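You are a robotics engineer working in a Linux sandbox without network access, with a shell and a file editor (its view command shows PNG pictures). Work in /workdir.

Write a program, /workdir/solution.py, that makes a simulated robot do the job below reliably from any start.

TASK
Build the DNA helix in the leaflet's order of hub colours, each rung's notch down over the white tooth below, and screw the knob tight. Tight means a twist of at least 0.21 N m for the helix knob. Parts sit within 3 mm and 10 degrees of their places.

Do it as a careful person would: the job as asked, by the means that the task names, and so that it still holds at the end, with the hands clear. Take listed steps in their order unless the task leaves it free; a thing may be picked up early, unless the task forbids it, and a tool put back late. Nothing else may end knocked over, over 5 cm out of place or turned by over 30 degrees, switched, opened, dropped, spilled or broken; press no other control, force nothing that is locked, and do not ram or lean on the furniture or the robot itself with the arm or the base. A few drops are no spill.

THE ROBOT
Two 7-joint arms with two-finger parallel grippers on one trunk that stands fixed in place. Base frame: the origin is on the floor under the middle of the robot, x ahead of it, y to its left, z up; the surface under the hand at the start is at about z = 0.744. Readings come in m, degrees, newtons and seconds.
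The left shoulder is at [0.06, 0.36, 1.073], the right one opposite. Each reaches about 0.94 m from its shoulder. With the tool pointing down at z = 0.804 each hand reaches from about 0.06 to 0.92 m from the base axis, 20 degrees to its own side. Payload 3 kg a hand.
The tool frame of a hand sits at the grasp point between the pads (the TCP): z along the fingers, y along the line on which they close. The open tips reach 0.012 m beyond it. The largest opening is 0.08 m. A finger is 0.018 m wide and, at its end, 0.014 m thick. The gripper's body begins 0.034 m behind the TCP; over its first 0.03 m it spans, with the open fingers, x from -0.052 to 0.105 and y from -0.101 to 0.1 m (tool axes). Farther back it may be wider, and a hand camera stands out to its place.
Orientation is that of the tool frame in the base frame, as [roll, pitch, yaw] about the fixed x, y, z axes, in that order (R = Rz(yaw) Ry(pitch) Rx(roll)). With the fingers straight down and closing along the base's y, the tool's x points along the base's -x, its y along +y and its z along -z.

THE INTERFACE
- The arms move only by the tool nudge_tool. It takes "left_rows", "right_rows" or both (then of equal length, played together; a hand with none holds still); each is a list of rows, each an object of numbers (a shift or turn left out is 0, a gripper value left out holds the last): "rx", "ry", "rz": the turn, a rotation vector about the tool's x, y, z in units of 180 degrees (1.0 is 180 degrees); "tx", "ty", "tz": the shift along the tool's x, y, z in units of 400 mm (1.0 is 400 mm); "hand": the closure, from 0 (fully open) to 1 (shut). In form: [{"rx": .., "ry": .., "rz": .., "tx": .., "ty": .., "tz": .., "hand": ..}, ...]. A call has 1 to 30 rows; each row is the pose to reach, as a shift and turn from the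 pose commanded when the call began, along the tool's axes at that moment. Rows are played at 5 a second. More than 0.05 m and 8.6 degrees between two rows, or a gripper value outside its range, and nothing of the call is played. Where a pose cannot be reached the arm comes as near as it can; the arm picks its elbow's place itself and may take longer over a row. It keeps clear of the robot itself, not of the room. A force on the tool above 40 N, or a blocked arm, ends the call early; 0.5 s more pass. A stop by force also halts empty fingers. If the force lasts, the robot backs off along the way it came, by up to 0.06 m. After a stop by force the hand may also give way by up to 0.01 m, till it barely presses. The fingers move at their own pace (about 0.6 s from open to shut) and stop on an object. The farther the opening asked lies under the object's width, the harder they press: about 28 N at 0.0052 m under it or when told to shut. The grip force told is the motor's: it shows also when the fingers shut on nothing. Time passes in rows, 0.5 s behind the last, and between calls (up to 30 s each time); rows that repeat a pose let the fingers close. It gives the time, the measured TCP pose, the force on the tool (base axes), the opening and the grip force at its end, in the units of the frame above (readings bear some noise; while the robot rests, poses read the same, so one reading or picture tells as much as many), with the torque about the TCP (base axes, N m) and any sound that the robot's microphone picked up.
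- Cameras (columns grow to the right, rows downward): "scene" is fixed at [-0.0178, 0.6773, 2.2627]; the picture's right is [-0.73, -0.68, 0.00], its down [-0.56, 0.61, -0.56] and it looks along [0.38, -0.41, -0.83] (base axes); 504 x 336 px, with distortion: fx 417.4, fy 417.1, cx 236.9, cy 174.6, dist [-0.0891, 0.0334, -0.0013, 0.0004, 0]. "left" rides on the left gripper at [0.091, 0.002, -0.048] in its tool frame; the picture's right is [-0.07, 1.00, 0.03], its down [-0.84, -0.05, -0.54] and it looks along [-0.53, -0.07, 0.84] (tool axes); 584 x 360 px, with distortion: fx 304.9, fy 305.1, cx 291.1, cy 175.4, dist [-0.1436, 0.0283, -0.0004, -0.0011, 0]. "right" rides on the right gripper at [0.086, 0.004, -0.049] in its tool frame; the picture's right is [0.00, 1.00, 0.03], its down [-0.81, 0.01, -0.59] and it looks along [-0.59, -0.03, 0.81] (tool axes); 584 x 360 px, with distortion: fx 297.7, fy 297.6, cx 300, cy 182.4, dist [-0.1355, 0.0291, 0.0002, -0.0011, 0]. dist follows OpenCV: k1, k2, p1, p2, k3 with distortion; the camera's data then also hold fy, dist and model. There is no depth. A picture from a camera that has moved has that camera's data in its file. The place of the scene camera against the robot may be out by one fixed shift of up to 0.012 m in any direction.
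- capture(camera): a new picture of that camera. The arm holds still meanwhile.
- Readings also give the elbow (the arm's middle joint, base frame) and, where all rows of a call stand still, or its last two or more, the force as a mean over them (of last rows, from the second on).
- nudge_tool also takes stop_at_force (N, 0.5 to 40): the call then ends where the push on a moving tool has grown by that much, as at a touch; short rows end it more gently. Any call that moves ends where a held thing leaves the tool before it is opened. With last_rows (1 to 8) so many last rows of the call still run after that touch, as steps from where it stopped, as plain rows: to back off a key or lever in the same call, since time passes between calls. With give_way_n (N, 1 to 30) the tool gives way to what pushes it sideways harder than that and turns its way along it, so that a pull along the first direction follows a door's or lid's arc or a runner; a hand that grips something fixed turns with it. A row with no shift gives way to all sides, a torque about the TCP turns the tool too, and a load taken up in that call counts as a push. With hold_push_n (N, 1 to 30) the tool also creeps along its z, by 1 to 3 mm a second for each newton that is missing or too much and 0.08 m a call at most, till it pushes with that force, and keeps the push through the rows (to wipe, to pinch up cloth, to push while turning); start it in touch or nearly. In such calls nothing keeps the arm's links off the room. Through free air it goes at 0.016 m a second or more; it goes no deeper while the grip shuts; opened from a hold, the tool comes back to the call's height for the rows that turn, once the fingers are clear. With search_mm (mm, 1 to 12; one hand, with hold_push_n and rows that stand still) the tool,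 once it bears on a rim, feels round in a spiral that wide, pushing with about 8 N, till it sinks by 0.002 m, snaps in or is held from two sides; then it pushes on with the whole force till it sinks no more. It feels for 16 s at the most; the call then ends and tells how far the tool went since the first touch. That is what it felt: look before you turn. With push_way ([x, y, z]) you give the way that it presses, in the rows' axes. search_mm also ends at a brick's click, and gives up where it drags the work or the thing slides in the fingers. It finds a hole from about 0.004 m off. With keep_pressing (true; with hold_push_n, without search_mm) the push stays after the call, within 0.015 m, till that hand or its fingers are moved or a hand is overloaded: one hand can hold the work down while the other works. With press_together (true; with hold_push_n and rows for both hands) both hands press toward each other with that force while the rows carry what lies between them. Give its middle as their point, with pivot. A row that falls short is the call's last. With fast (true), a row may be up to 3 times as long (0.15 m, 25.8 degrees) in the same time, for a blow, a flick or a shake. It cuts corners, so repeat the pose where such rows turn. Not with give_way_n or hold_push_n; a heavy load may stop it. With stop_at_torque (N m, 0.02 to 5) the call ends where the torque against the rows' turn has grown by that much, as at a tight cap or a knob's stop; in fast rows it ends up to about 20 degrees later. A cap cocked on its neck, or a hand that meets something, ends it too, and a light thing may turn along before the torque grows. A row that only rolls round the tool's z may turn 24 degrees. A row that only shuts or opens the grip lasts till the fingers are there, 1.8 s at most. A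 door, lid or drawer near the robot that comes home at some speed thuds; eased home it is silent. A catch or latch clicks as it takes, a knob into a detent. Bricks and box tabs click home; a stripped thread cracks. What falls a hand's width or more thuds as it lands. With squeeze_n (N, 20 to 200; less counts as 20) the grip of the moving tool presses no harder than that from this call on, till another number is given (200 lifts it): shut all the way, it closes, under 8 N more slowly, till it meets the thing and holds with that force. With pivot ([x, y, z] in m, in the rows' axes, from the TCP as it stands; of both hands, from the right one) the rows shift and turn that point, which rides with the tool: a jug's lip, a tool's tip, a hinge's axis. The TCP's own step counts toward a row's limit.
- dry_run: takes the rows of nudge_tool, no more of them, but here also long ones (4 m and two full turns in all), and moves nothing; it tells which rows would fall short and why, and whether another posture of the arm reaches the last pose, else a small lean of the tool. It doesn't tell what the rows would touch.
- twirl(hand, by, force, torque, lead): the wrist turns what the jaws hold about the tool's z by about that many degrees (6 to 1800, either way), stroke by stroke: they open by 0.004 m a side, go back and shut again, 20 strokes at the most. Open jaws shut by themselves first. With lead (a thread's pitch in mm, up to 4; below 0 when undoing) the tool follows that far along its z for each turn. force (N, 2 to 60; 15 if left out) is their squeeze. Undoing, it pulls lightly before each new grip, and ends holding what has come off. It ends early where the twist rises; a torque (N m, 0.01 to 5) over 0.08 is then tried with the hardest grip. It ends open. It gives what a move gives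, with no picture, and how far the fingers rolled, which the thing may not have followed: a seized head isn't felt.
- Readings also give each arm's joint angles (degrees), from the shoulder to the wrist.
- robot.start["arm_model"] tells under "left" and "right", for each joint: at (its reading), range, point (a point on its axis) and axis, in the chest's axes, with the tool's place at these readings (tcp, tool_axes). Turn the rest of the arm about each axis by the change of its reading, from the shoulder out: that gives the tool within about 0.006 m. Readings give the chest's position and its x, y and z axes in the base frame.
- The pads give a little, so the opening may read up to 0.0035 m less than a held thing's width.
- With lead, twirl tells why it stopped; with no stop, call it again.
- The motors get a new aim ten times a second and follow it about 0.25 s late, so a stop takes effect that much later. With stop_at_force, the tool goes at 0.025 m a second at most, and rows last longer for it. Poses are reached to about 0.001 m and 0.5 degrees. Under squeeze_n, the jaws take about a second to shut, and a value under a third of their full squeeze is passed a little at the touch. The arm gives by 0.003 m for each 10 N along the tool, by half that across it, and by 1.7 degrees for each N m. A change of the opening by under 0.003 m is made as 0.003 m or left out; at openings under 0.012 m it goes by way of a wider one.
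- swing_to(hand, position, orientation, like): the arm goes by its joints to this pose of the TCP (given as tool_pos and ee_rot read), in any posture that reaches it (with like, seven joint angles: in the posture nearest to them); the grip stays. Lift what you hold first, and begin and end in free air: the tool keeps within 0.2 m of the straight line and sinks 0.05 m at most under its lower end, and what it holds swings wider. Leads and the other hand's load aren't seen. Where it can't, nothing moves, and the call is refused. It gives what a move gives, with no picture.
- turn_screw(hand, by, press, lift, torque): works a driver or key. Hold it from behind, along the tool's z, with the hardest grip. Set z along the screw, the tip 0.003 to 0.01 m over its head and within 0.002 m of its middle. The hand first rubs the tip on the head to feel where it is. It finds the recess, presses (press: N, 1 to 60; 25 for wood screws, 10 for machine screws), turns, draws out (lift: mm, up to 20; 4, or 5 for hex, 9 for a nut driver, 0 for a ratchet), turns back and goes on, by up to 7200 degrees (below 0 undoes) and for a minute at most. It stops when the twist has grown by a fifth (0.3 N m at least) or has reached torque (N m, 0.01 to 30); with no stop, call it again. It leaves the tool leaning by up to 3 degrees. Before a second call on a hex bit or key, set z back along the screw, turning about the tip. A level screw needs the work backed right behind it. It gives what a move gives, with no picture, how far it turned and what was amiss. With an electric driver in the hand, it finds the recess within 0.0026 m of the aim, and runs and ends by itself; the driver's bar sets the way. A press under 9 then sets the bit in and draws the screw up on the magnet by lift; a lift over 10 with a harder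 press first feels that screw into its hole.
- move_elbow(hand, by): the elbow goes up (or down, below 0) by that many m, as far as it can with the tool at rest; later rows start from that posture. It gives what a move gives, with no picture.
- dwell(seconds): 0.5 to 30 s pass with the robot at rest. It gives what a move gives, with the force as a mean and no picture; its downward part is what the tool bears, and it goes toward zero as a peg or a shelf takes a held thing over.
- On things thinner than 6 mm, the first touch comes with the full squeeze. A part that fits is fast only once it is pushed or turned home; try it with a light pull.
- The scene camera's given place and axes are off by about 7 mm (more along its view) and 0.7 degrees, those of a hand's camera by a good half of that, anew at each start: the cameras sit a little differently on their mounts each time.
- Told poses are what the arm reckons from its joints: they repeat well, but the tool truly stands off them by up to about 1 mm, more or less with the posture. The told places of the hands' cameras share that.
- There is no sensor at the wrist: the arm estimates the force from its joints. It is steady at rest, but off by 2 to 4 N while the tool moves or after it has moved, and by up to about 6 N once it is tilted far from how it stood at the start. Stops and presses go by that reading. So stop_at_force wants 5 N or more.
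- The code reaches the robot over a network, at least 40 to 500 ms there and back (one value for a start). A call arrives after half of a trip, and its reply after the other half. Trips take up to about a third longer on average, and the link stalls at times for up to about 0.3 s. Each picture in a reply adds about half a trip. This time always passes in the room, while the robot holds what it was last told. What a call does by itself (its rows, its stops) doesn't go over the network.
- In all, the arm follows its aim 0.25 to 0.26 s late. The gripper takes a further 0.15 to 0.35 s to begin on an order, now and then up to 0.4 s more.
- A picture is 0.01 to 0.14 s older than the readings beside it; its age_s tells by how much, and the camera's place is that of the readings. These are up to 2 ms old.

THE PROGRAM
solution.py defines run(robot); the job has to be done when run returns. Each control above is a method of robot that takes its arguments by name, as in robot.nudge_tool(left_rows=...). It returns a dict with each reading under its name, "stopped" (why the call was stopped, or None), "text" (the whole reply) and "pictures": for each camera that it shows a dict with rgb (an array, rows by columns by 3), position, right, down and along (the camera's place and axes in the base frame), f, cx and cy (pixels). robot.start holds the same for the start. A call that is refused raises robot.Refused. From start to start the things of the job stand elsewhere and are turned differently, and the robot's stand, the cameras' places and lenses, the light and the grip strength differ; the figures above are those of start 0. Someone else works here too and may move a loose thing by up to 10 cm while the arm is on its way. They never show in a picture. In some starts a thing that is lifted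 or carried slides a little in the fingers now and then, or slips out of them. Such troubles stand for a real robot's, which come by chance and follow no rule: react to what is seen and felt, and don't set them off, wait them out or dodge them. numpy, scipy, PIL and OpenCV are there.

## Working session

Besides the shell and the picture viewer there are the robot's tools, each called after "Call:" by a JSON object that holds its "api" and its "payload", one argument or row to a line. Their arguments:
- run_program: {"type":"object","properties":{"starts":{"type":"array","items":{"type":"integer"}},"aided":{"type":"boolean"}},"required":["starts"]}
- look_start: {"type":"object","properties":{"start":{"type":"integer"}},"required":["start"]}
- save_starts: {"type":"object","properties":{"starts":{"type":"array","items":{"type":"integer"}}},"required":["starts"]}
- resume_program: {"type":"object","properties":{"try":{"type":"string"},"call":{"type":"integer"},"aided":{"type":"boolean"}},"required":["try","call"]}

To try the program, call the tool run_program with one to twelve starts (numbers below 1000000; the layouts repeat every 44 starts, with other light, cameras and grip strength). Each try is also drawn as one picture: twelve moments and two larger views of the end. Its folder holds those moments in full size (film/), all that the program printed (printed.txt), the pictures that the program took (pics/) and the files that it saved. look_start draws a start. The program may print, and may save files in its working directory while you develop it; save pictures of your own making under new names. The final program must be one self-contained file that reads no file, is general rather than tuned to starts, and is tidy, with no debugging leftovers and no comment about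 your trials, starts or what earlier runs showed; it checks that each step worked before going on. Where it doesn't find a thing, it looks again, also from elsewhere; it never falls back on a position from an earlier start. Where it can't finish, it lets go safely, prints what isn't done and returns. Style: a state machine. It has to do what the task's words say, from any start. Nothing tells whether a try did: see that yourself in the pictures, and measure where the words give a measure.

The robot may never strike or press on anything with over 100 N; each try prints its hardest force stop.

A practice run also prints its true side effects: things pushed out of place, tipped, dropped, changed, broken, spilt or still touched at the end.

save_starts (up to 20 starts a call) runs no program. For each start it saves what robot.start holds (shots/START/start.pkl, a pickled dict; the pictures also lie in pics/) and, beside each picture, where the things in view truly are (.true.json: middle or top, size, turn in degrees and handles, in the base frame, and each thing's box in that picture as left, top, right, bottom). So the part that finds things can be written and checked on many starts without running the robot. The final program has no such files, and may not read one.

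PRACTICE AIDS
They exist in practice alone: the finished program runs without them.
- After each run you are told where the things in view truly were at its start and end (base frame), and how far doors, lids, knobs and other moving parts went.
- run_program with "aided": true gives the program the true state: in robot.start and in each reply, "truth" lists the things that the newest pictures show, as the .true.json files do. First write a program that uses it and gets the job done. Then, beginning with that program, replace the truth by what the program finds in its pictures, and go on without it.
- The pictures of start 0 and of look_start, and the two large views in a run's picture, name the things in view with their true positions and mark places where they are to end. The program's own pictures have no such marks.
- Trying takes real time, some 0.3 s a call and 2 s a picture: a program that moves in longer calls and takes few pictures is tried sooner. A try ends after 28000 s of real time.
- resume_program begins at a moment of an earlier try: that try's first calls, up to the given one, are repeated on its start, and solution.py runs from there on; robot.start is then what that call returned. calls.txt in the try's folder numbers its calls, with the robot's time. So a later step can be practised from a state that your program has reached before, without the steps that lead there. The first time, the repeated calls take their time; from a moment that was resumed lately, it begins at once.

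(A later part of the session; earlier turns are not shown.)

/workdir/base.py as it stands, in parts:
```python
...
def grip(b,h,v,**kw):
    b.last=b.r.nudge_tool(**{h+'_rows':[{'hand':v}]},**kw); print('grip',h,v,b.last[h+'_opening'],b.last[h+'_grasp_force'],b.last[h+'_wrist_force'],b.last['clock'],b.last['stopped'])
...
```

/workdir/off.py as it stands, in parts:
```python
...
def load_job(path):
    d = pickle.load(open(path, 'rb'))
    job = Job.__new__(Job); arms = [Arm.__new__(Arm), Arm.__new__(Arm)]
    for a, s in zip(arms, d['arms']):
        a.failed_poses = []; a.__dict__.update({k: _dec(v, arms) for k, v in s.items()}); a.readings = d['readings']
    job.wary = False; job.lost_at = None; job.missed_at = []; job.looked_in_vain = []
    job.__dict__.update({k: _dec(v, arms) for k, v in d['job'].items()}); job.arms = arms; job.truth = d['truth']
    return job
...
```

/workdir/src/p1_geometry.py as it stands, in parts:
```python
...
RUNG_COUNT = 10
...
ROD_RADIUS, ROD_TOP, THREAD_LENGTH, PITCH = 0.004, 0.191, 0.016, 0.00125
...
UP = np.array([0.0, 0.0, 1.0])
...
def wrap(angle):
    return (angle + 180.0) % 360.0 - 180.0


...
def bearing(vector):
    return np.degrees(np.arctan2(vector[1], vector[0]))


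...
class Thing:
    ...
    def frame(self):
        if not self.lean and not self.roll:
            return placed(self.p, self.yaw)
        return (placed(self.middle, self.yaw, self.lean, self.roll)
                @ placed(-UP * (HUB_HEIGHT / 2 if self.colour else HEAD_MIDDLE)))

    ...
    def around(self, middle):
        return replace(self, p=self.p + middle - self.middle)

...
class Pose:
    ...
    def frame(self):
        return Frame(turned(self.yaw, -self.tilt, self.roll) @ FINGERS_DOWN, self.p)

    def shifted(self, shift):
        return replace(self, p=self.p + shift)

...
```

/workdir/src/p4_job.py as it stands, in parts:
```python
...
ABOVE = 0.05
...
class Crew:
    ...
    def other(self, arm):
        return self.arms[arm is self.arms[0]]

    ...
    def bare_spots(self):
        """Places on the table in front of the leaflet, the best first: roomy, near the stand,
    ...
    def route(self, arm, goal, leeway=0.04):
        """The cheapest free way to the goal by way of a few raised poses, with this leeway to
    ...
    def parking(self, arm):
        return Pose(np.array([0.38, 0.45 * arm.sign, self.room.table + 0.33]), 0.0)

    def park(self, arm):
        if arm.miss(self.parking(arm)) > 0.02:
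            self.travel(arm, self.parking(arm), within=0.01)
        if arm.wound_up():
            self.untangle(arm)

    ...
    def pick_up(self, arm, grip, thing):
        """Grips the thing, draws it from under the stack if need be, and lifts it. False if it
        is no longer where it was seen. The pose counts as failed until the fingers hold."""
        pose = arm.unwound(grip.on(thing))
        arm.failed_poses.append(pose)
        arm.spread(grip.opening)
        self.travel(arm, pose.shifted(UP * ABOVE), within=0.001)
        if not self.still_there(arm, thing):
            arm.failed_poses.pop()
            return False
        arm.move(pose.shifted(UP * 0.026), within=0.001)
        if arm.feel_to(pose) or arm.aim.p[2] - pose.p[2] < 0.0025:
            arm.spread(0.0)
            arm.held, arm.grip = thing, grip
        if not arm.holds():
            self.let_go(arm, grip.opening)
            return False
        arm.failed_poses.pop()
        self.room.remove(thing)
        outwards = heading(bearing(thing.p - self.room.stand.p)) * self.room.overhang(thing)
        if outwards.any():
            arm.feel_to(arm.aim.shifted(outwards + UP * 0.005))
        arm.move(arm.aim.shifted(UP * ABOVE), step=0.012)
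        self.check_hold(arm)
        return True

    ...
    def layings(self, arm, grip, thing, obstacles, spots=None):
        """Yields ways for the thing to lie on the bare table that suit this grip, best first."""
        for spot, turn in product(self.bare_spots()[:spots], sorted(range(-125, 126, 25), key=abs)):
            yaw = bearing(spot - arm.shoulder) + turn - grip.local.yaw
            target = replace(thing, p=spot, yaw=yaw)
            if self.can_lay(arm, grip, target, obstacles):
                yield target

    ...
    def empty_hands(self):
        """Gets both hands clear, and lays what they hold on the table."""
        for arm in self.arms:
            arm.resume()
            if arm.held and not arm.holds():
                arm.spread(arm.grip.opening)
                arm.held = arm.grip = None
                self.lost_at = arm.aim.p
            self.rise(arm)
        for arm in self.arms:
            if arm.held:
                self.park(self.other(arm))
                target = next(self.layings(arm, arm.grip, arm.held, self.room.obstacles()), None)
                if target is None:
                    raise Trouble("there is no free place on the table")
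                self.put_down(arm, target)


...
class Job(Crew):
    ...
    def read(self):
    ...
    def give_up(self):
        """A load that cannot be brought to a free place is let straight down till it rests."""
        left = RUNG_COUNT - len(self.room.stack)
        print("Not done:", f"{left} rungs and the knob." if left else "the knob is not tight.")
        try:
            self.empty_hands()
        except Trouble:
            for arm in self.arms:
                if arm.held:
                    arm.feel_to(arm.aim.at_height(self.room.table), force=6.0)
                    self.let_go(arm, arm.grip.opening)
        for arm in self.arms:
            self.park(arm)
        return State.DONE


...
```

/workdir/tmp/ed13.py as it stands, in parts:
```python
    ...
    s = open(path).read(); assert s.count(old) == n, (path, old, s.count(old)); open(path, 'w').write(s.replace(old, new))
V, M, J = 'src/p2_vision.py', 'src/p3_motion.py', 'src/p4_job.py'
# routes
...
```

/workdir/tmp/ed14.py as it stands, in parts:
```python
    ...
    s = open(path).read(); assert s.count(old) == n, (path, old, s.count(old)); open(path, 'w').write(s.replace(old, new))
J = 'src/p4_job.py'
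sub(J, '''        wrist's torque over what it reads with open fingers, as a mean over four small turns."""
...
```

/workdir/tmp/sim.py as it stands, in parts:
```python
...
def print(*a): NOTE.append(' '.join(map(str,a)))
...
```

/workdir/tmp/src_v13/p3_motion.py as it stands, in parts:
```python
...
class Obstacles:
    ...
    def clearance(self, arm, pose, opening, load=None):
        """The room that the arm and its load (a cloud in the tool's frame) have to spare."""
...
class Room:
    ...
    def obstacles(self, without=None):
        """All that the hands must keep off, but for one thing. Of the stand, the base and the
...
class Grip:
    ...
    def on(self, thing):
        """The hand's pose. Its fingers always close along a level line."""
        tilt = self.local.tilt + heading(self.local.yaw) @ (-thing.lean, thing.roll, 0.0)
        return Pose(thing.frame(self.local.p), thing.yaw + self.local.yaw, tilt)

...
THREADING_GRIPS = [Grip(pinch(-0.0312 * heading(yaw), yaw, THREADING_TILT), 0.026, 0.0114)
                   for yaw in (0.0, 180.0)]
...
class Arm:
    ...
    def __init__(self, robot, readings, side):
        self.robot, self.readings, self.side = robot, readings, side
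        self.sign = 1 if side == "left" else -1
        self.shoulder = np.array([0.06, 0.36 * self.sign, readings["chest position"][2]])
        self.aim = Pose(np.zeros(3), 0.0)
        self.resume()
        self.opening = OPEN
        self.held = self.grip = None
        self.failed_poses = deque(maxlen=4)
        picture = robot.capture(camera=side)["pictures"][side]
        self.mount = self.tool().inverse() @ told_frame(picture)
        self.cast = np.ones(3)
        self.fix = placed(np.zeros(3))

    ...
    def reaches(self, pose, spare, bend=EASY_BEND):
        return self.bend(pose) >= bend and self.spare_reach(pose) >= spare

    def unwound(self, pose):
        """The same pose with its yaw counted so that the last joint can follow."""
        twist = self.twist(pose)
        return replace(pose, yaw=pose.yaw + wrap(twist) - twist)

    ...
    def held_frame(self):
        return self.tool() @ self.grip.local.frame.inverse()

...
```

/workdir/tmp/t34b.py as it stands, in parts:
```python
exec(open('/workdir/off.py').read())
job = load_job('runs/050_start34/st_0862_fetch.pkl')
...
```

```bash
cd /workdir && awk '{n=substr($1,2)+0} n>=690 && n<=724' runs/052_start34/log.txt | cut -c1-250; ls runs/052_start34 | tail -30; ls runs/052_start34/pics | tail
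```

```text
[690 1081s]   capture left 113
[690 1081s] rod [ 0.3749  0.9271 -0.    ] 0.0
[690 1081s] STATE thread level 9
[691 1082s]     nudge l 2 {} [0.5574, -0.055, 0.9498] [179.9, 31.4, 157.8] F [-1.1, -0.5, -0.9] T [0.01, -0.27, 0.14] op 0.0115 J [52, 18, -14, 124, -31, 9, 46]  
[692 1085s]     nudge l 18 {'stop_at_force': 6.0} [0.5571, -0.0549, 0.9399] [179.9, 31.4, 157.8] F [-1.3, -0.6, 0.2] T [0.03, -0.4, 0.24] op 0.0115 J [52, 20, -15, 124, -31, 8, 47] STOP stopped in row 10 (left hand): the force on the tool changed by 
[693 1088s]     nudge l 13 {'stop_at_force': 6.0} [0.5569, -0.0547, 0.9326] [179.9, 31.4, 157.7] F [-0.2, -0.5, 0.0] T [0.15, -0.28, 0.16] op 0.0115 J [53, 21, -16, 124, -32, 7, 48] STOP stopped in row 11 (left hand): the force on the tool changed by
[694 1089s]     nudge l 6 {'stop_at_force': 6.0} [0.5569, -0.0548, 0.9326] [179.9, 31.4, 157.8] F [-0.2, -0.1, -0.3] T [0.11, -0.32, 0.14] op 0.0115 J [53, 21, -16, 124, -32, 7, 48] STOP stopped in row 4 (left hand): the force on the tool changed by 
[695 1091s]     nudge l 7 {'stop_at_force': 8.0} [0.5583, -0.0551, 0.9484] [-179.7, 31.5, 157.9] F [-0.3, -1.0, 0.0] T [0.08, -0.3, 0.2] op 0.0115 J [51, 19, -14, 124, -30, 8, 46]  
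[696 1092s]     nudge l 2 {} [0.5582, -0.0552, 0.9483] [-179.7, 31.5, 157.9] F [-0.5, -0.9, -0.2] T [0.08, -0.32, 0.19] op 0.0115 J [51, 19, -14, 124, -30, 8, 46]  
[697 1094s]     nudge l 18 {'stop_at_force': 6.0} [0.5574, -0.0546, 0.94] [-179.7, 31.5, 157.9] F [-0.8, -0.8, 0.3] T [0.07, -0.28, 0.3] op 0.0115 J [52, 20, -15, 124, -31, 7, 47] STOP stopped in row 9 (left hand): the force on the tool changed by as
[698 1096s]     nudge l 13 {'stop_at_force': 6.0} [0.5573, -0.0546, 0.9389] [-179.6, 31.4, 158.0] F [-1.5, -1.3, 0.6] T [0.15, -0.37, 0.4] op 0.0115 J [52, 20, -14, 124, -31, 7, 47] STOP stopped in row 6 (left hand): the force on the tool changed by 
[699 1098s]     nudge l 5 {'stop_at_force': 8.0} [0.5574, -0.0548, 0.9485] [-179.6, 31.4, 158.0] F [-1.3, -1.2, 0.2] T [0.19, -0.31, 0.26] op 0.0115 J [51, 19, -14, 124, -30, 8, 46]  
[700 1099s]     nudge l 2 {} [0.5591, -0.0561, 0.9485] [-180.0, 31.0, 157.8] F [-1.9, -1.2, 0.2] T [0.23, -0.41, 0.37] op 0.0115 J [51, 19, -13, 124, -30, 9, 45]  
[701 1102s]     nudge l 18 {'stop_at_force': 6.0} [0.5591, -0.0557, 0.9396] [-179.9, 31.4, 158.0] F [0.4, -0.1, 0.8] T [0.21, -0.17, 0.23] op 0.0115 J [52, 20, -14, 124, -31, 8, 47] STOP stopped in row 12 (left hand): the force on the tool changed by
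[702 1103s]     nudge l 12 {'stop_at_force': 6.0} [0.5591, -0.0557, 0.9395] [179.8, 31.4, 157.3] F [0.6, 0.1, 1.6] T [0.2, -0.1, 0.24] op 0.0115 J [52, 20, -14, 124, -31, 8, 46] STOP stopped in row 5 (left hand): the force on the tool changed by as m
[703 1105s]     nudge l 5 {'stop_at_force': 8.0} [0.5592, -0.056, 0.9486] [179.8, 31.4, 157.3] F [1.0, 0.3, -0.2] T [0.09, -0.12, 0.16] op 0.0115 J [51, 19, -14, 124, -30, 9, 46]  
[704 1106s]     nudge l 2 {} [0.5573, -0.0568, 0.9486] [-179.8, 31.0, 158.1] F [-0.7, 0.4, 0.0] T [0.05, -0.23, 0.28] op 0.0115 J [51, 19, -13, 124, -30, 9, 46]  
[705 1108s]     nudge l 18 {'stop_at_force': 6.0} [0.5573, -0.0561, 0.939] [-179.8, 31.0, 158.0] F [-1.2, 0.3, 1.0] T [0.12, -0.28, 0.26] op 0.0115 J [52, 20, -14, 124, -30, 8, 47] STOP stopped in row 11 (left hand): the force on the tool changed by 
[706 1110s]     nudge l 12 {'stop_at_force': 6.0} [0.5571, -0.0564, 0.9389] [-179.8, 31.1, 158.3] F [-0.4, 0.7, 0.8] T [0.0, -0.19, 0.21] op 0.0115 J [52, 20, -14, 124, -31, 8, 47] STOP stopped in row 4 (left hand): the force on the tool changed by a
[707 1112s]     nudge l 5 {'stop_at_force': 8.0} [0.5573, -0.0574, 0.9484] [179.9, 30.8, 157.7] F [-0.7, 0.1, 0.5] T [0.0, -0.26, 0.15] op 0.0115 J [51, 19, -13, 124, -30, 10, 46]  
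[708 1112s]     nudge l 2 {} [0.5586, -0.0548, 0.9491] [179.4, 31.2, 156.9] F [-1.4, -0.2, -0.7] T [-0.02, -0.36, 0.2] op 0.0115 J [51, 19, -14, 124, -30, 9, 45]  
[709 1116s]     nudge l 18 {'stop_at_force': 6.0} [0.5588, -0.0543, 0.9385] [179.5, 31.5, 157.1] F [0.4, -1.6, -0.5] T [0.19, -0.06, 0.28] op 0.0115 J [52, 20, -15, 124, -32, 7, 47] STOP stopped in row 13 (left hand): the force on the tool changed by
[710 1118s]     nudge l 11 {'stop_at_force': 6.0} [0.5582, -0.0542, 0.9369] [-179.9, 31.5, 157.6] F [-1.6, -0.6, 1.1] T [0.11, -0.1, 0.15] op 0.0115 J [52, 20, -15, 124, -31, 7, 47] STOP stopped in row 7 (left hand): the force on the tool changed by 
[711 1119s]     nudge l 5 {'stop_at_force': 8.0} [0.5583, -0.0546, 0.9487] [179.7, 31.2, 157.4] F [0.0, -0.3, -0.4] T [0.01, -0.26, 0.08] op 0.0115 J [51, 19, -14, 124, -30, 9, 45]  
[712 1120s]     nudge l 2 {} [0.5552, -0.0549, 0.9487] [-179.9, 30.8, 158.1] F [-1.0, -1.2, 0.2] T [0.1, -0.24, 0.22] op 0.0115 J [51, 18, -13, 124, -30, 9, 46]  
[713 1124s]     nudge l 18 {'stop_at_force': 6.0} [0.5555, -0.0548, 0.9287] [-179.9, 30.8, 158.1] F [-0.7, -0.6, 1.4] T [0.19, -0.25, 0.29] op 0.0115 J [52, 21, -15, 124, -31, 7, 48]  
[713 1124s] feel_in 33 True [-2.  0.]
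[714 1125s]     nudge r 1 {} [0.5133, -0.235, 1.0663] [179.9, 32.0, -112.3] F [-0.2, -0.1, -0.8] T [0.1, 0.13, 0.07] op 0.0241 J [22, -20, -13, 146, 35, 41, -82]  
[715 1125s]   capture right 114
[715 1125s] fit sight_held d [-1.2 -0.   5.1] [0. 3. 0.] sup 0.58 93 | at [ 0.589  -0.0683  0.9175] 158.0 true [0.589, -0.068, 0.928] yaw 158.0 tilt 9 z [0.909, 0.946]
[715 1125s] PRINT THREAD: the yellow rung has slid in the fingers
[715 1125s] STATE recover level 9
[716 1128s]     nudge l 8 {'stop_at_force': 8.0} [0.5553, -0.0545, 0.9589] [-179.9, 30.8, 158.1] F [0.2, -0.2, 0.8] T [0.1, -0.05, 0.14] op 0.0115 J [50, 17, -12, 124, -29, 11, 45]  
[717 1128s]     nudge r 2 {'stop_at_force': 8.0} [0.5133, -0.235, 1.0663] [179.9, 32.0, -112.3] F [-0.2, -0.1, -0.8] T [0.1, 0.13, 0.07] op 0.0241 J [22, -20, -13, 146, 35, 41, -82]  
[718 1131s]     nudge r 11 {} [0.3803, -0.4502, 1.0639] [-180.0, 0.0, 179.9] F [0.5, 1.9, 1.0] T [-0.07, 0.12, -0.03] op 0.0241 J [-18, -39, 3, 156, 2, 63, -17]  
[718 1131s] PRINT RECOVER: there is no free place on the table
[718 1131s] STATE recover level 9
[719 1132s]     nudge l 2 {'stop_at_force': 8.0} [0.5553, -0.0546, 0.9587] [-179.9, 30.8, 158.1] F [-0.5, -0.8, 0.4] T [0.26, -0.17, 0.23] op 0.0115 J [50, 17, -12, 124, -29, 11, 45]  
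[720 1133s]     nudge r 2 {'stop_at_force': 8.0} [0.3805, -0.4499, 1.0639] [-180.0, 0.0, -180.0] F [0.4, 1.8, 1.0] T [-0.06, 0.12, -0.03] op 0.0241 J [-18, -39, 3, 156, 2, 63, -17]  
[720 1133s] PRINT RECOVER: there is no free place on the table
[720 1133s] STATE recover level 9
[721 1134s]     nudge l 2 {'stop_at_force': 8.0} [0.5553, -0.0546, 0.9587] [-179.9, 30.8, 158.1] F [-0.5, -0.7, 0.6] T [0.26, -0.17, 0.24] op 0.0115 J [50, 17, -12, 124, -29, 11, 45]  
[722 1136s]     nudge r 2 {'stop_at_force': 8.0} [0.3805, -0.4499, 1.0639] [-180.0, 0.0, -180.0] F [0.4, 1.9, 1.0] T [-0.06, 0.12, -0.03] op 0.0241 J [-18, -39, 3, 156, 2, 63, -17]  
[722 1136s] PRINT RECOVER: there is no free place on the table
[722 1136s] STATE recover level 9
[723 1137s]     nudge l 2 {'stop_at_force': 8.0} [0.5553, -0.0546, 0.9587] [-179.9, 30.8, 158.1] F [-0.6, -0.8, 0.6] T [0.26, -0.17, 0.25] op 0.0115 J [50, 17, -12, 124, -29, 11, 45]  
[724 1138s]     nudge r 2 {'stop_at_force': 8.0} [0.3805, -0.4499, 1.0639] [-180.0, 0.0, -180.0] F [0.5, 1.8, 1.0] T [-0.05, 0.12, -0.03] op 0.0241 J [-18, -39, 3, 156, 2, 63, -17]  
[724 1138s] PRINT RECOVER: there is no free place on the table
[724 1138s] STATE recover level 9
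st_0642_align.pkl
st_0649_thread.pkl
st_0661_check_rung.pkl
st_0665_fetch.pkl
st_0682_align.pkl
st_0690_thread.pkl
st_0715_recover.pkl
st_0718_recover.pkl
st_0720_recover.pkl
st_0722_recover.pkl
st_0724_recover.pkl
st_0726_recover.pkl
st_0728_recover.pkl
st_0730_recover.pkl
st_0732_recover.pkl
st_0734_recover.pkl
st_0736_recover.pkl
st_0738_recover.pkl
st_0740_recover.pkl
st_0742_recover.pkl
st_0744_recover.pkl
st_0746_recover.pkl
st_0748_recover.pkl
st_0750_recover.pkl
st_0752_recover.pkl
st_0754_recover.pkl
st_0756_recover.pkl
st_0758_recover.pkl
st_0760_recover.pkl
st_0762_give_up.pkl
722_left.json
722_left.png
731_left.json
731_left.png
742_right.json
742_right.png
744_left.json
744_left.png
770_right.json
770_right.png
```

```bash
cd /workdir && cat > tmp/d34.py <<'EOF'
exec(open('/workdir/off.py').read())
job = load_job('/workdir/runs/052_start34/st_0718_recover.pkl')
arm = job.arms[0]
print(arm.grip.local, [g.local for g in THREADING_GRIPS])
obs = job.room.obstacles()
spot = job.bare_spots()[0]
for turn in (0, 25, -25):
    yaw = bearing(spot - arm.shoulder) + turn - arm.grip.local.yaw
    t = replace(arm.held, p=spot, yaw=yaw)
    pose = arm.unwound(arm.grip.on(t))
    tips = pose.p[2] - np.abs(pose.frame.R[2]) @ (0.009, 0.0, 0.012)
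    print(turn, obs.around(t).min(), arm.reaches(pose, .015), tips - job.room.table, [obs.clearance(arm, pose.shifted(UP * r), arm.grip.opening) for r in (0, .012)])
print(job.room.table, ROD_TOP, arm.held_frame().p)
EOF
python3 tmp/d34.py; awk '{n=substr($1,2)+0} n>=664 && n<=690' runs/052_start34/log.txt | cut -c1-220
```

```text
Pose(p=array([ 0.0351, -0.    ,  0.016 ]), yaw=np.float64(180.01189547534693), tilt=np.float64(31.50410500654311), roll=np.float64(-0.005817672762031386)) [Pose(p=array([-0.0355,  0.    ,  0.0161]), yaw=0.0, tilt=27.0, roll=0.0), Pose(p=array([ 0.0355, -0.    ,  0.0161]), yaw=180.0, tilt=27.0, roll=0.0)]
0 0.06516417946074118 False 0.0010364706058565432 [np.float64(-0.0023229795455969003), np.float64(0.00967702045440311)]
25 0.06512830036764189 False 0.0010364706058565432 [np.float64(-0.0023229795455969003), np.float64(0.00967702045440311)]
-25 0.07599942773008428 False 0.0010364706058565432 [np.float64(-0.0023229795455969003), np.float64(0.00967702045440311)]
0.7337 0.191 [ 0.5876 -0.0677  0.9424]
[664 1045s]     nudge l 1 {} [0.5529, -0.009, 0.962] [-179.8, 27.3, 121.7] F [0.4, -2.1, 0.5] T [0.13, -0.18, 0.11] op 0.0798 J [20, 13, 18, 129, 24, 15, -44]  
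[665 1045s]   capture left 109
[665 1045s] threaded red 1 0.64 125 (array([-0. , -0. , -0.8]), array([-0.2, -0.1, -0.1])) true [0.59, -0.068, 0.889] yaw 122.0 tilt 0 z [0.879, 0.898] goal yaw 121.8
[665 1045s] STATE fetch level 9
[666 1048s]     nudge l 8 {} [0.5696, 0.1279, 0.8632] [180.0, 4.7, 156.7] F [0.4, -0.4, 0.7] T [0.27, -0.13, 0.22] op 0.0798 J [31, 19, -7, 129, 4, 27, -2]  
[667 1048s]     nudge l 1 {} [0.5696, 0.1277, 0.8633] [180.0, 4.8, 156.6] F [0.6, -0.5, 0.6] T [0.28, -0.11, 0.22] op 0.0798 J [31, 19, -7, 129, 4, 27, -2]  
[668 1048s]   capture left 110
[668 1048s] close yellow [0.5912 0.1309 0.7377] 55.8 0 0 true [0.591, 0.131, 0.747] yaw 55.0 tilt 0 z [0.738, 0.757]
[669 1051s]     nudge r 9 {} [0.3793, -0.4504, 1.0633] [179.9, -0.1, -179.9] F [0.6, -1.3, 0.1] T [0.14, 0.13, -0.04] op 0.0241 J [1, -41, -15, 156, -11, 64, -6]  
[670 1052s]     nudge l 1 {} [0.5697, 0.1277, 0.8632] [180.0, 4.8, 156.6] F [0.8, 1.0, 1.0] T [0.15, -0.1, 0.15] op 0.0262 J [31, 19, -6, 129, 4, 27, -2]  
[671 1053s]     nudge l 1 {} [0.5697, 0.1277, 0.8633] [180.0, 4.8, 156.6] F [0.7, 0.7, 0.7] T [0.18, -0.09, 0.15] op 0.0262 J [31, 19, -6, 129, 4, 27, -2]  
[672 1057s]     nudge l 15 {} [0.6109, 0.1613, 0.8041] [-179.6, 26.9, 55.8] F [-0.3, -1.2, -0.1] T [0.13, -0.07, -0.18] op 0.0262 J [-15, 40, 31, 111, 7, 45, -118]  
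[673 1058s]     nudge l 2 {} [0.6109, 0.1612, 0.8041] [-179.6, 26.9, 55.9] F [-0.4, -1.1, -0.2] T [0.11, -0.07, -0.16] op 0.0262 J [-15, 40, 31, 111, 7, 44, -118]  
[674 1059s]     move_ l 0 {'hand': 'left', 'by': 0.3} [0.6106, 0.1603, 0.8037] [-179.7, 26.9, 56.0] F [0.3, 0.2, 0.6] T [-0.03, 0.03, -0.04] op 0.0262 J [-10, 38, 26, 111, 13, 45, -122]  
[675 1060s]     nudge l 2 {} [0.6115, 0.1604, 0.8041] [179.9, 27.2, 55.7] F [0.8, 0.2, -0.9] T [-0.15, 0.01, -0.07] op 0.0262 J [-11, 38, 26, 111, 13, 45, -122]  
[676 1060s]     nudge l 1 {} [0.6115, 0.1605, 0.8041] [179.9, 27.2, 55.7] F [0.8, 0.3, -0.7] T [-0.15, 0.01, -0.07] op 0.0262 J [-11, 38, 26, 111, 13, 45, -122]  
[677 1060s]   capture left 111
[677 1060s] fit still_there d [0.2 0.1 0. ] [ 0.   0.  -0.5] sup 0.51 175 | at [0.5912 0.1311 0.7377] 55.3 true [0.591, 0.131, 0.747] yaw 55.0 tilt 0 z [0.738, 0.757]
[678 1062s]     nudge l 3 {} [0.6116, 0.1605, 0.7795] [179.9, 27.2, 55.7] F [0.6, 0.1, 0.0] T [-0.11, -0.13, 0.02] op 0.0262 J [-10, 42, 26, 110, 12, 43, -123]  
[679 1064s]     nudge l 10 {'stop_at_force': 8.0} [0.6114, 0.1606, 0.754] [179.9, 27.2, 55.7] F [0.6, -0.8, 0.5] T [0.28, -0.15, 0.03] op 0.0262 J [-9, 45, 25, 109, 12, 41, -123]  
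[680 1066s]     nudge l 1 {} [0.6115, 0.1606, 0.754] [179.9, 27.2, 55.7] F [0.6, -0.9, 0.7] T [0.27, -0.16, 0.03] op 0.0115 J [-9, 45, 25, 109, 12, 41, -123]  
[681 1066s]     nudge l 1 {} [0.6114, 0.1606, 0.754] [179.9, 27.2, 55.7] F [0.6, -1.1, 0.8] T [0.29, -0.16, 0.02] op 0.0115 J [-9, 45, 25, 109, 12, 41, -123]  
[682 1068s]     nudge l 6 {} [0.6115, 0.1606, 0.8043] [179.9, 27.1, 55.7] F [-0.1, 1.1, 0.1] T [0.13, -0.26, 0.03] op 0.0115 J [-11, 39, 27, 111, 12, 45, -122]  
[682 1068s] pick True left w 0.0114 tilt 27.0 op 0.026 cost 0.0 true [0.591, 0.131, 0.797] yaw 55.0 tilt 0 z [0.788, 0.807]
[682 1068s] STATE align level 9
[683 1074s]     nudge l 23 {} [0.5574, -0.0544, 0.9697] [179.9, 27.4, 157.5] F [-0.6, 0.9, 1.2] T [-0.04, -0.14, 0.12] op 0.0115 J [46, 16, -7, 123, -22, 16, 37]  
[684 1075s]     nudge l 4 {} [0.5566, -0.0545, 0.9492] [179.9, 27.4, 157.4] F [-0.5, 0.2, 1.2] T [0.01, -0.13, 0.15] op 0.0115 J [47, 18, -8, 123, -23, 14, 38]  
[685 1078s]     nudge r 11 {} [0.5137, -0.235, 1.0663] [179.9, 32.0, -112.2] F [-0.7, 0.4, -1.8] T [0.13, 0.0, 0.05] op 0.0241 J [52, -26, -42, 147, 16, 36, -69]  
[686 1080s]     move_ r 0 {'hand': 'right', 'by': 0.3} [0.5132, -0.2351, 1.0662] [179.9, 32.0, -112.3] F [0.3, -0.7, -0.7] T [0.19, 0.18, 0.09] op 0.0241 J [22, -20, -13, 146, 36, 41, -83]  
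[687 1080s]     nudge r 1 {} [0.5132, -0.235, 1.0664] [179.9, 32.0, -112.3] F [0.3, -0.7, -0.7] T [0.19, 0.18, 0.09] op 0.0241 J [22, -20, -13, 146, 35, 41, -82]  
[688 1080s]   capture right 112
[688 1080s] fit sight_held d [ 1.8  0.  -2.7] [-0.  -4.5 -0. ] sup 0.67 95 | at [ 0.5878 -0.0674  0.9313] 157.8 true [0.59, -0.068, 0.94] yaw 158.0 tilt 4 z [0.926, 0.954]
[688 1080s] rod [-0.9234  0.3838  0.    ] -0.4
[689 1081s]     nudge l 1 {} [0.5566, -0.0546, 0.9499] [-179.8, 27.2, 157.9] F [-0.8, 0.3, 0.3] T [0.01, -0.26, 0.17] op 0.0115 J [46, 18, -8, 123, -23, 14, 38]  
[690 1081s]   capture left 113
[690 1081s] rod [ 0.3749  0.9271 -0.    ] 0.0
[690 1081s] STATE thread level 9
```

```bash
cd /workdir && cat src/p1_geometry.py
```

```text
"""Builds the DNA helix in the leaflet's order and screws the knob tight.

Each rung is fetched from its tray and laid on the bare table, taken again by one bar with
the hand leaning away from the hub (so that the hand passes the rod), lined up over the rod
while the other hand's camera watches, and led all the way down on to the tooth below.
The knob is set on the same way, spun down, and tightened by the wrist's torque reading.
The state machine is the class Job at the end of the file.
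Lengths are in metres, angles in degrees, and places in the base frame unless told otherwise.
"""
from collections import Counter, deque, namedtuple
from dataclasses import dataclass, field, replace
from enum import Enum, auto
from functools import cached_property, lru_cache
from heapq import heappop, heappush
from itertools import count, islice, product

import cv2
import numpy as np
from scipy.ndimage import gaussian_filter1d, maximum_filter1d
from scipy.optimize import least_squares
from scipy.spatial.transform import Rotation

# ---------------------------------------------------------------------------- the kit
# A rung's own frame: origin under the hub, the bar of the hub's colour along -x, the notch
# along -y. The stand's frame is that of the lowest rung, at the height of the table.
RUNG_COUNT = 10
TWIST, NOTCH = 36.0, -90.0
HUB_RADIUS, HUB_HEIGHT, HOLE_RADIUS = 0.016, 0.015, 0.0045
BAR_ROOT, BAR_END, BAR_HALF, BAR_LOW, BAR_HIGH = 0.0155, 0.049, 0.0056, 0.002, 0.0116
RUNG_HALF, CAP_ORBIT, CAP_HALF = 0.058, 0.053, 0.0165
TOOTH_ORBIT, TOOTH_HEIGHT = 0.012, 0.004
BASE_RADIUS, BASE_HEIGHT, COLLAR_TOP = 0.0648, 0.0145, 0.026
ROD_RADIUS, ROD_TOP, THREAD_LENGTH, PITCH = 0.004, 0.191, 0.016, 0.00125
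KNOB_RADIUS, KNOB_HEIGHT, STEM_RADIUS, STEM_HEIGHT = 0.016, 0.021, 0.007, 0.007
HEAD_RADIUS, HEAD_MIDDLE, KNOB_LOBE, FALLEN_LEAN = 0.0146, 0.014, 45.0, 44.0
TRAY_HALF, TRAY_FLOOR, TRAY_RIM, TRAY_WALL = (0.155, 0.1125), 0.004, 0.016, 0.003
SHEET_WIDTH, SHEET_LEAN = 0.42, 28.0
HEADER_HEIGHT, HEADER_END, LETTER_SIZE = 0.2545, 0.18, 0.00784
PARTNER = {"red": "green", "green": "red", "blue": "yellow", "yellow": "blue"}
# For each paint: its hue, how far off that it still counts, and its chroma in poor light.
PAINTS = {"red": (33.0, 40.0, 0.22), "yellow": (78.0, 40.0, 0.22),
          "green": (157.0, 60.0, 0.18), "blue": (251.0, 60.0, 0.21)}
TRAY_HUE = 72.0

# ---------------------------------------------------------------------------- geometry
UP = np.array([0.0, 0.0, 1.0])
FINGERS_DOWN = np.diag([-1.0, 1.0, -1.0])
MOST_SINK = 0.015


def wrap(angle):
    return (angle + 180.0) % 360.0 - 180.0


def unit(vector):
    return vector / np.linalg.norm(vector)


def heading(angle):
    """The level unit vector(s) at this bearing."""
    angle = np.radians(angle)
    return np.stack([np.cos(angle), np.sin(angle), np.zeros_like(angle)], axis=-1)


def bearing(vector):
    return np.degrees(np.arctan2(vector[1], vector[0]))


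def gap(a, b):
    """The level distance between two points."""
    return float(np.hypot(a[0] - b[0], a[1] - b[1]))


def turned(yaw=0.0, pitch=0.0, roll=0.0):
    """Rz(yaw) Ry(pitch) Rx(roll)."""
    angles = np.radians([yaw, pitch, roll])
    (cz, cy, cx), (sz, sy, sx) = np.cos(angles), np.sin(angles)
    return np.array([[cz * cy, cz * sy * sx - sz * cx, cz * sy * cx + sz * sx],
                     [sz * cy, sz * sy * sx + cz * cx, sz * sy * cx - cz * sx],
                     [-sy, cy * sx, cy * cx]])


class Frame(namedtuple("Frame", "R p")):
    """A rigid placement: axes as the columns of R, origin p."""

    def __call__(self, points):
        return np.asarray(points) @ self.R.T + self.p

    def __matmul__(self, inner):
        return Frame(self.R @ inner.R, self(inner.p))

    def inverse(self):
        return Frame(self.R.T, -self.R.T @ self.p)

    def offset(self, other):
        """How far the two frames lie apart, a degree counting as 1.5 mm."""
        turn = np.degrees(Rotation.from_matrix(self.R.T @ other.R).magnitude())
        return max(np.linalg.norm(self.p - other.p), 0.0015 * turn)


def placed(p, yaw=0.0, pitch=0.0, roll=0.0):
    return Frame(turned(yaw, pitch, roll), np.asarray(p, float))


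@dataclass(eq=False)
class Thing:
    """Something at rest: p is the point under its middle, as low as it reaches. A fallen thing
    may lean about its y and roll about its x."""
    p: np.ndarray
    yaw: float = 0.0
    colour: str = ""
    lean: float = 0.0
    roll: float = 0.0

    @property
    def frame(self):
        if not self.lean and not self.roll:
            return placed(self.p, self.yaw)
        return (placed(self.middle, self.yaw, self.lean, self.roll)
                @ placed(-UP * (HUB_HEIGHT / 2 if self.colour else HEAD_MIDDLE)))

    @property
    def middle(self):
        """The middle of a rung's hub, or of the knob's head."""
        *level, cosine = turned(0.0, self.lean, self.roll)[:, 2]
        sine = np.hypot(*level)
        if self.colour:
            return self.p + UP * (HUB_RADIUS * sine + HUB_HEIGHT / 2 * abs(cosine))
        return self.p + UP * max(STEM_RADIUS * sine + HEAD_MIDDLE * cosine,
                                 HEAD_RADIUS * sine + (HEAD_MIDDLE - STEM_HEIGHT) * abs(cosine))

    @property
    def fallen(self):
        """The angle by which it has fallen over; 0 if it would come to rest upright."""
        angle = self.roll if self.colour else self.lean
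        return angle if abs(angle) > 25.0 else 0.0

    def around(self, middle):
        return replace(self, p=self.p + middle - self.middle)

    def tipped(self, angle):
        """The same thing if it had fallen over by this angle."""
        return replace(self, lean=0.0, roll=angle) if self.colour else replace(self, lean=angle)

    @property
    def name(self):
        return f"{self.colour} rung" if self.colour else "knob"

    def is_like(self, other):
        """Whether both are sightings of the same thing. A fallen rung may lie across another."""
        alike = self.colour == other.colour and abs(wrap(self.yaw - other.yaw)) < 25.0
        return gap(self.p, other.p) < (0.028 if alike else 0.01)

    def turnings(self):
        """All ways to tell how it lies; there are several for the knob, as it is round."""
        if self.colour:
            return [self]
        if self.lean % 180:
            return [self, replace(self, yaw=self.yaw + 180.0, lean=-self.lean)]
        return [replace(self, yaw=yaw) for yaw in range(0, 360, 20)]


@dataclass(frozen=True, eq=False)
class Pose:
    """A place of the TCP. At yaw 0 the hand's camera looks along +x; a positive tilt swings
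    the fingers forward, which brings the camera down. Yaw counts on past a half turn."""
    p: np.ndarray
    yaw: float
    tilt: float = 0.0
    roll: float = 0.0

    @staticmethod
    def of(frame, near):
        """The pose of a tool's frame, with its yaw counted near the one given."""
        angles = Rotation.from_matrix(frame.R @ FINGERS_DOWN).as_euler("ZYX", degrees=True)
        return Pose(frame.p, near + wrap(angles[0] - near), -angles[1], angles[2])

    @cached_property
    def frame(self):
        return Frame(turned(self.yaw, -self.tilt, self.roll) @ FINGERS_DOWN, self.p)

    def shifted(self, shift):
        return replace(self, p=self.p + shift)

    def at_height(self, z):
        return self.shifted(UP * (z - self.p[2]))

    def backed_off(self, distance):
        return self.shifted(-self.frame.R[:, 2] * distance)

    def towards(self, goal, step, turn):
        """Evenly spaced poses up to the goal, no more than step and turn apart. They sink
        slowly, as something may have been moved under the hand."""
        swing = np.array([goal.yaw - self.yaw, goal.tilt - self.tilt, goal.roll - self.roll])
        shift = goal.p - self.p
        steps = int(np.ceil(max(np.linalg.norm(shift) / step, np.linalg.norm(swing) / turn,
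                                -shift[2] / MOST_SINK, 1)))
        start = np.array([self.yaw, self.tilt, self.roll])
        return [Pose(self.p + shift * share, *(start + swing * share))
                for share in np.arange(1, steps + 1) / steps]
```

```bash
cd /workdir && python3 - <<'EOF'
import re
p='src/p4_job.py'; s=open(p).read()
s=s.replace("""            arm.held, arm.grip = thing, grip
""","""            arm.held, arm.grip, arm.first_grip = thing, grip, grip
""",1)
s=s.replace('''        """Gets both hands clear, and lays what they hold on the table."""
''','''        """Gets both hands clear, and lays what they hold on the table, with the hand leaning
        as it did when it took the thing."""
''',1)
s=s.replace("""                self.park(self.other(arm))
                target = next(self.layings(arm, arm.grip""","""                self.park(self.other(arm))
                arm.grip = arm.first_grip
                target = next(self.layings(arm, arm.grip""",1)
s=s.replace("""        left = RUNG_COUNT - len(self.room.stack)
        print("Not done:", f"{left} rungs and the knob." if left else "the knob is not tight.")
""","""        print(f"Not done: {len(self.room.stack)} of the {RUNG_COUNT} rungs are set,",
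              "and the knob is not tight.")
""",1)
open(p,'w').write(s)
p='src/p3_motion.py'; s=open(p).read()
s=s.replace("        self.held = self.grip = None\n","        self.held = self.grip = self.first_grip = None\n",1)
open(p,'w').write(s)
EOF
diff -r tmp/src_v13 src | grep -v pycache; ./mk.sh; cat vt.py | head -20
cat > tmp/d34.py <<'EOF'
exec(open('/workdir/off.py').read())
import time
job = load_job('/workdir/runs/052_start34/st_0718_recover.pkl')
arm = job.arms[0]
arm.grip = THREADING_GRIPS[1]
obs = job.room.obstacles()
t0=time.time()
target = next(job.layings(arm, arm.grip, arm.held, obs), None)
print(target, time.time()-t0)
pose = arm.unwound(arm.grip.on(target))
print(job.route(arm, pose.shifted(UP*ABOVE)))
# every 'thread' and 'align' state of the last batch: is there a place and a way to it?
bad = n = 0
for f in sorted(glob.glob('/workdir/runs/052_*/st_*_thread.pkl')):
    job = load_job(f); arm = job.placer; other = job.other(arm)
    other.aim = job.parking(other)
    arm.aim = arm.aim.shifted(UP*0.01)
    if arm.held.colour: arm.grip = min(THREADING_GRIPS, key=lambda g: abs(wrap(g.local.yaw-arm.grip.local.yaw)))
    target = next(job.layings(arm, arm.grip, arm.held, job.room.obstacles()), None)
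    way = target and job.route(arm, arm.unwound(arm.grip.on(target)).shifted(UP*ABOVE))
    n += 1
    if not way: bad += 1; print('NO', f, target)
print(n, bad)
EOF
timeout 550 python3 tmp/d34.py
```

```text
diff -r tmp/src_v13/p3_motion.py src/p3_motion.py
338c338
<         self.held = self.grip = None
---
>         self.held = self.grip = self.first_grip = None
diff -r tmp/src_v13/p4_job.py src/p4_job.py
202c202
<             arm.held, arm.grip = thing, grip
---
>             arm.held, arm.grip, arm.first_grip = thing, grip, grip
292c292,293
<         """Gets both hands clear, and lays what they hold on the table."""
---
>         """Gets both hands clear, and lays what they hold on the table, with the hand leaning
>         as it did when it took the thing."""
302a304
>                 arm.grip = arm.first_grip
1077,1078c1079,1080
<         left = RUNG_COUNT - len(self.room.stack)
<         print("Not done:", f"{left} rungs and the knob." if left else "the knob is not tight.")
---
>         print(f"Not done: {len(self.room.stack)} of the {RUNG_COUNT} rungs are set,",
>               "and the knob is not tight.")
2460 solution.py
# offline helpers for the vision part
import pickle,glob,json,time,sys
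import os
for _f in sorted(glob.glob('/workdir/src/p[1-4]_*.py')): exec(compile(open(_f).read(),_f,'exec'))
def snaps(run,tag='*'):
    out=[]
    for f in sorted(glob.glob(f'/workdir/runs/{run}/snap_*_{tag}.pkl')):
        d=pickle.load(open(f,'rb')); d['name']=os.path.basename(f)[5:-4]
        c=np.array(d['pic']['position']); r=d['read']
        d['hand']=min(('left','right'),key=lambda h:np.linalg.norm(c-r[h+'_tool_pos']))
        e=r[d['hand']+'_ee_rot']; d['tool']=placed(r[d['hand']+'_tool_pos'],e[2],e[1],e[0]); d['opening']=r[d['hand']+'_opening']
        out.append(d)
    return out
def truth(s):
    things={}
    for f in glob.glob(f'/workdir/shots/{s}/pics/*.true.json'):
        for t in json.load(open(f))['things']: things[(t['name'],tuple(t['centre']))]=t
    return list(things.values())
def mkview(d,cast,fix=None):
    fr=told_frame(d['pic'])
Thing(p=array([0.4222, 0.0031, 0.7337]), yaw=np.float64(-299.5846322681457), colour='yellow', lean=0.0, roll=0.0) 0.012549400329589844
[Pose(p=array([0.4397, 0.0339, 0.9837]), yaw=np.float64(-119.5846322681457), tilt=0.0, roll=0.0), Pose(p=array([0.4397, 0.0339, 0.7998]), yaw=np.float64(-119.5846322681457), tilt=np.float64(27.0), roll=0.0)]
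132 0
```

```bash
cd /workdir && python3 tmp/firstlast.py 052 && cat tmp/firstlast.py
```

```text
import sys,glob,numpy as np
from PIL import Image, ImageDraw
ds=sorted(glob.glob(f'runs/{sys.argv[1]}_start*'))
W,H=504,336;n=4
m=Image.new('RGB',(W*n,H*((len(ds)+n-1)//n)))
for i,d in enumerate(ds):
    fs=sorted(glob.glob(d+'/film/*.png'))
    a,b=(np.asarray(Image.open(f).convert('RGB').resize((W,H))).astype(float) for f in (fs[0],fs[-1]))
    im=Image.fromarray(((a+b)/2*1.2).clip(0,255).astype('uint8'))
    ImageDraw.Draw(im).text((4,4),d.split('start')[1],fill=(255,0,255))
    m.paste(im,((i%n)*W,(i//n)*H))
m.save('tmp/firstlast.png')
```

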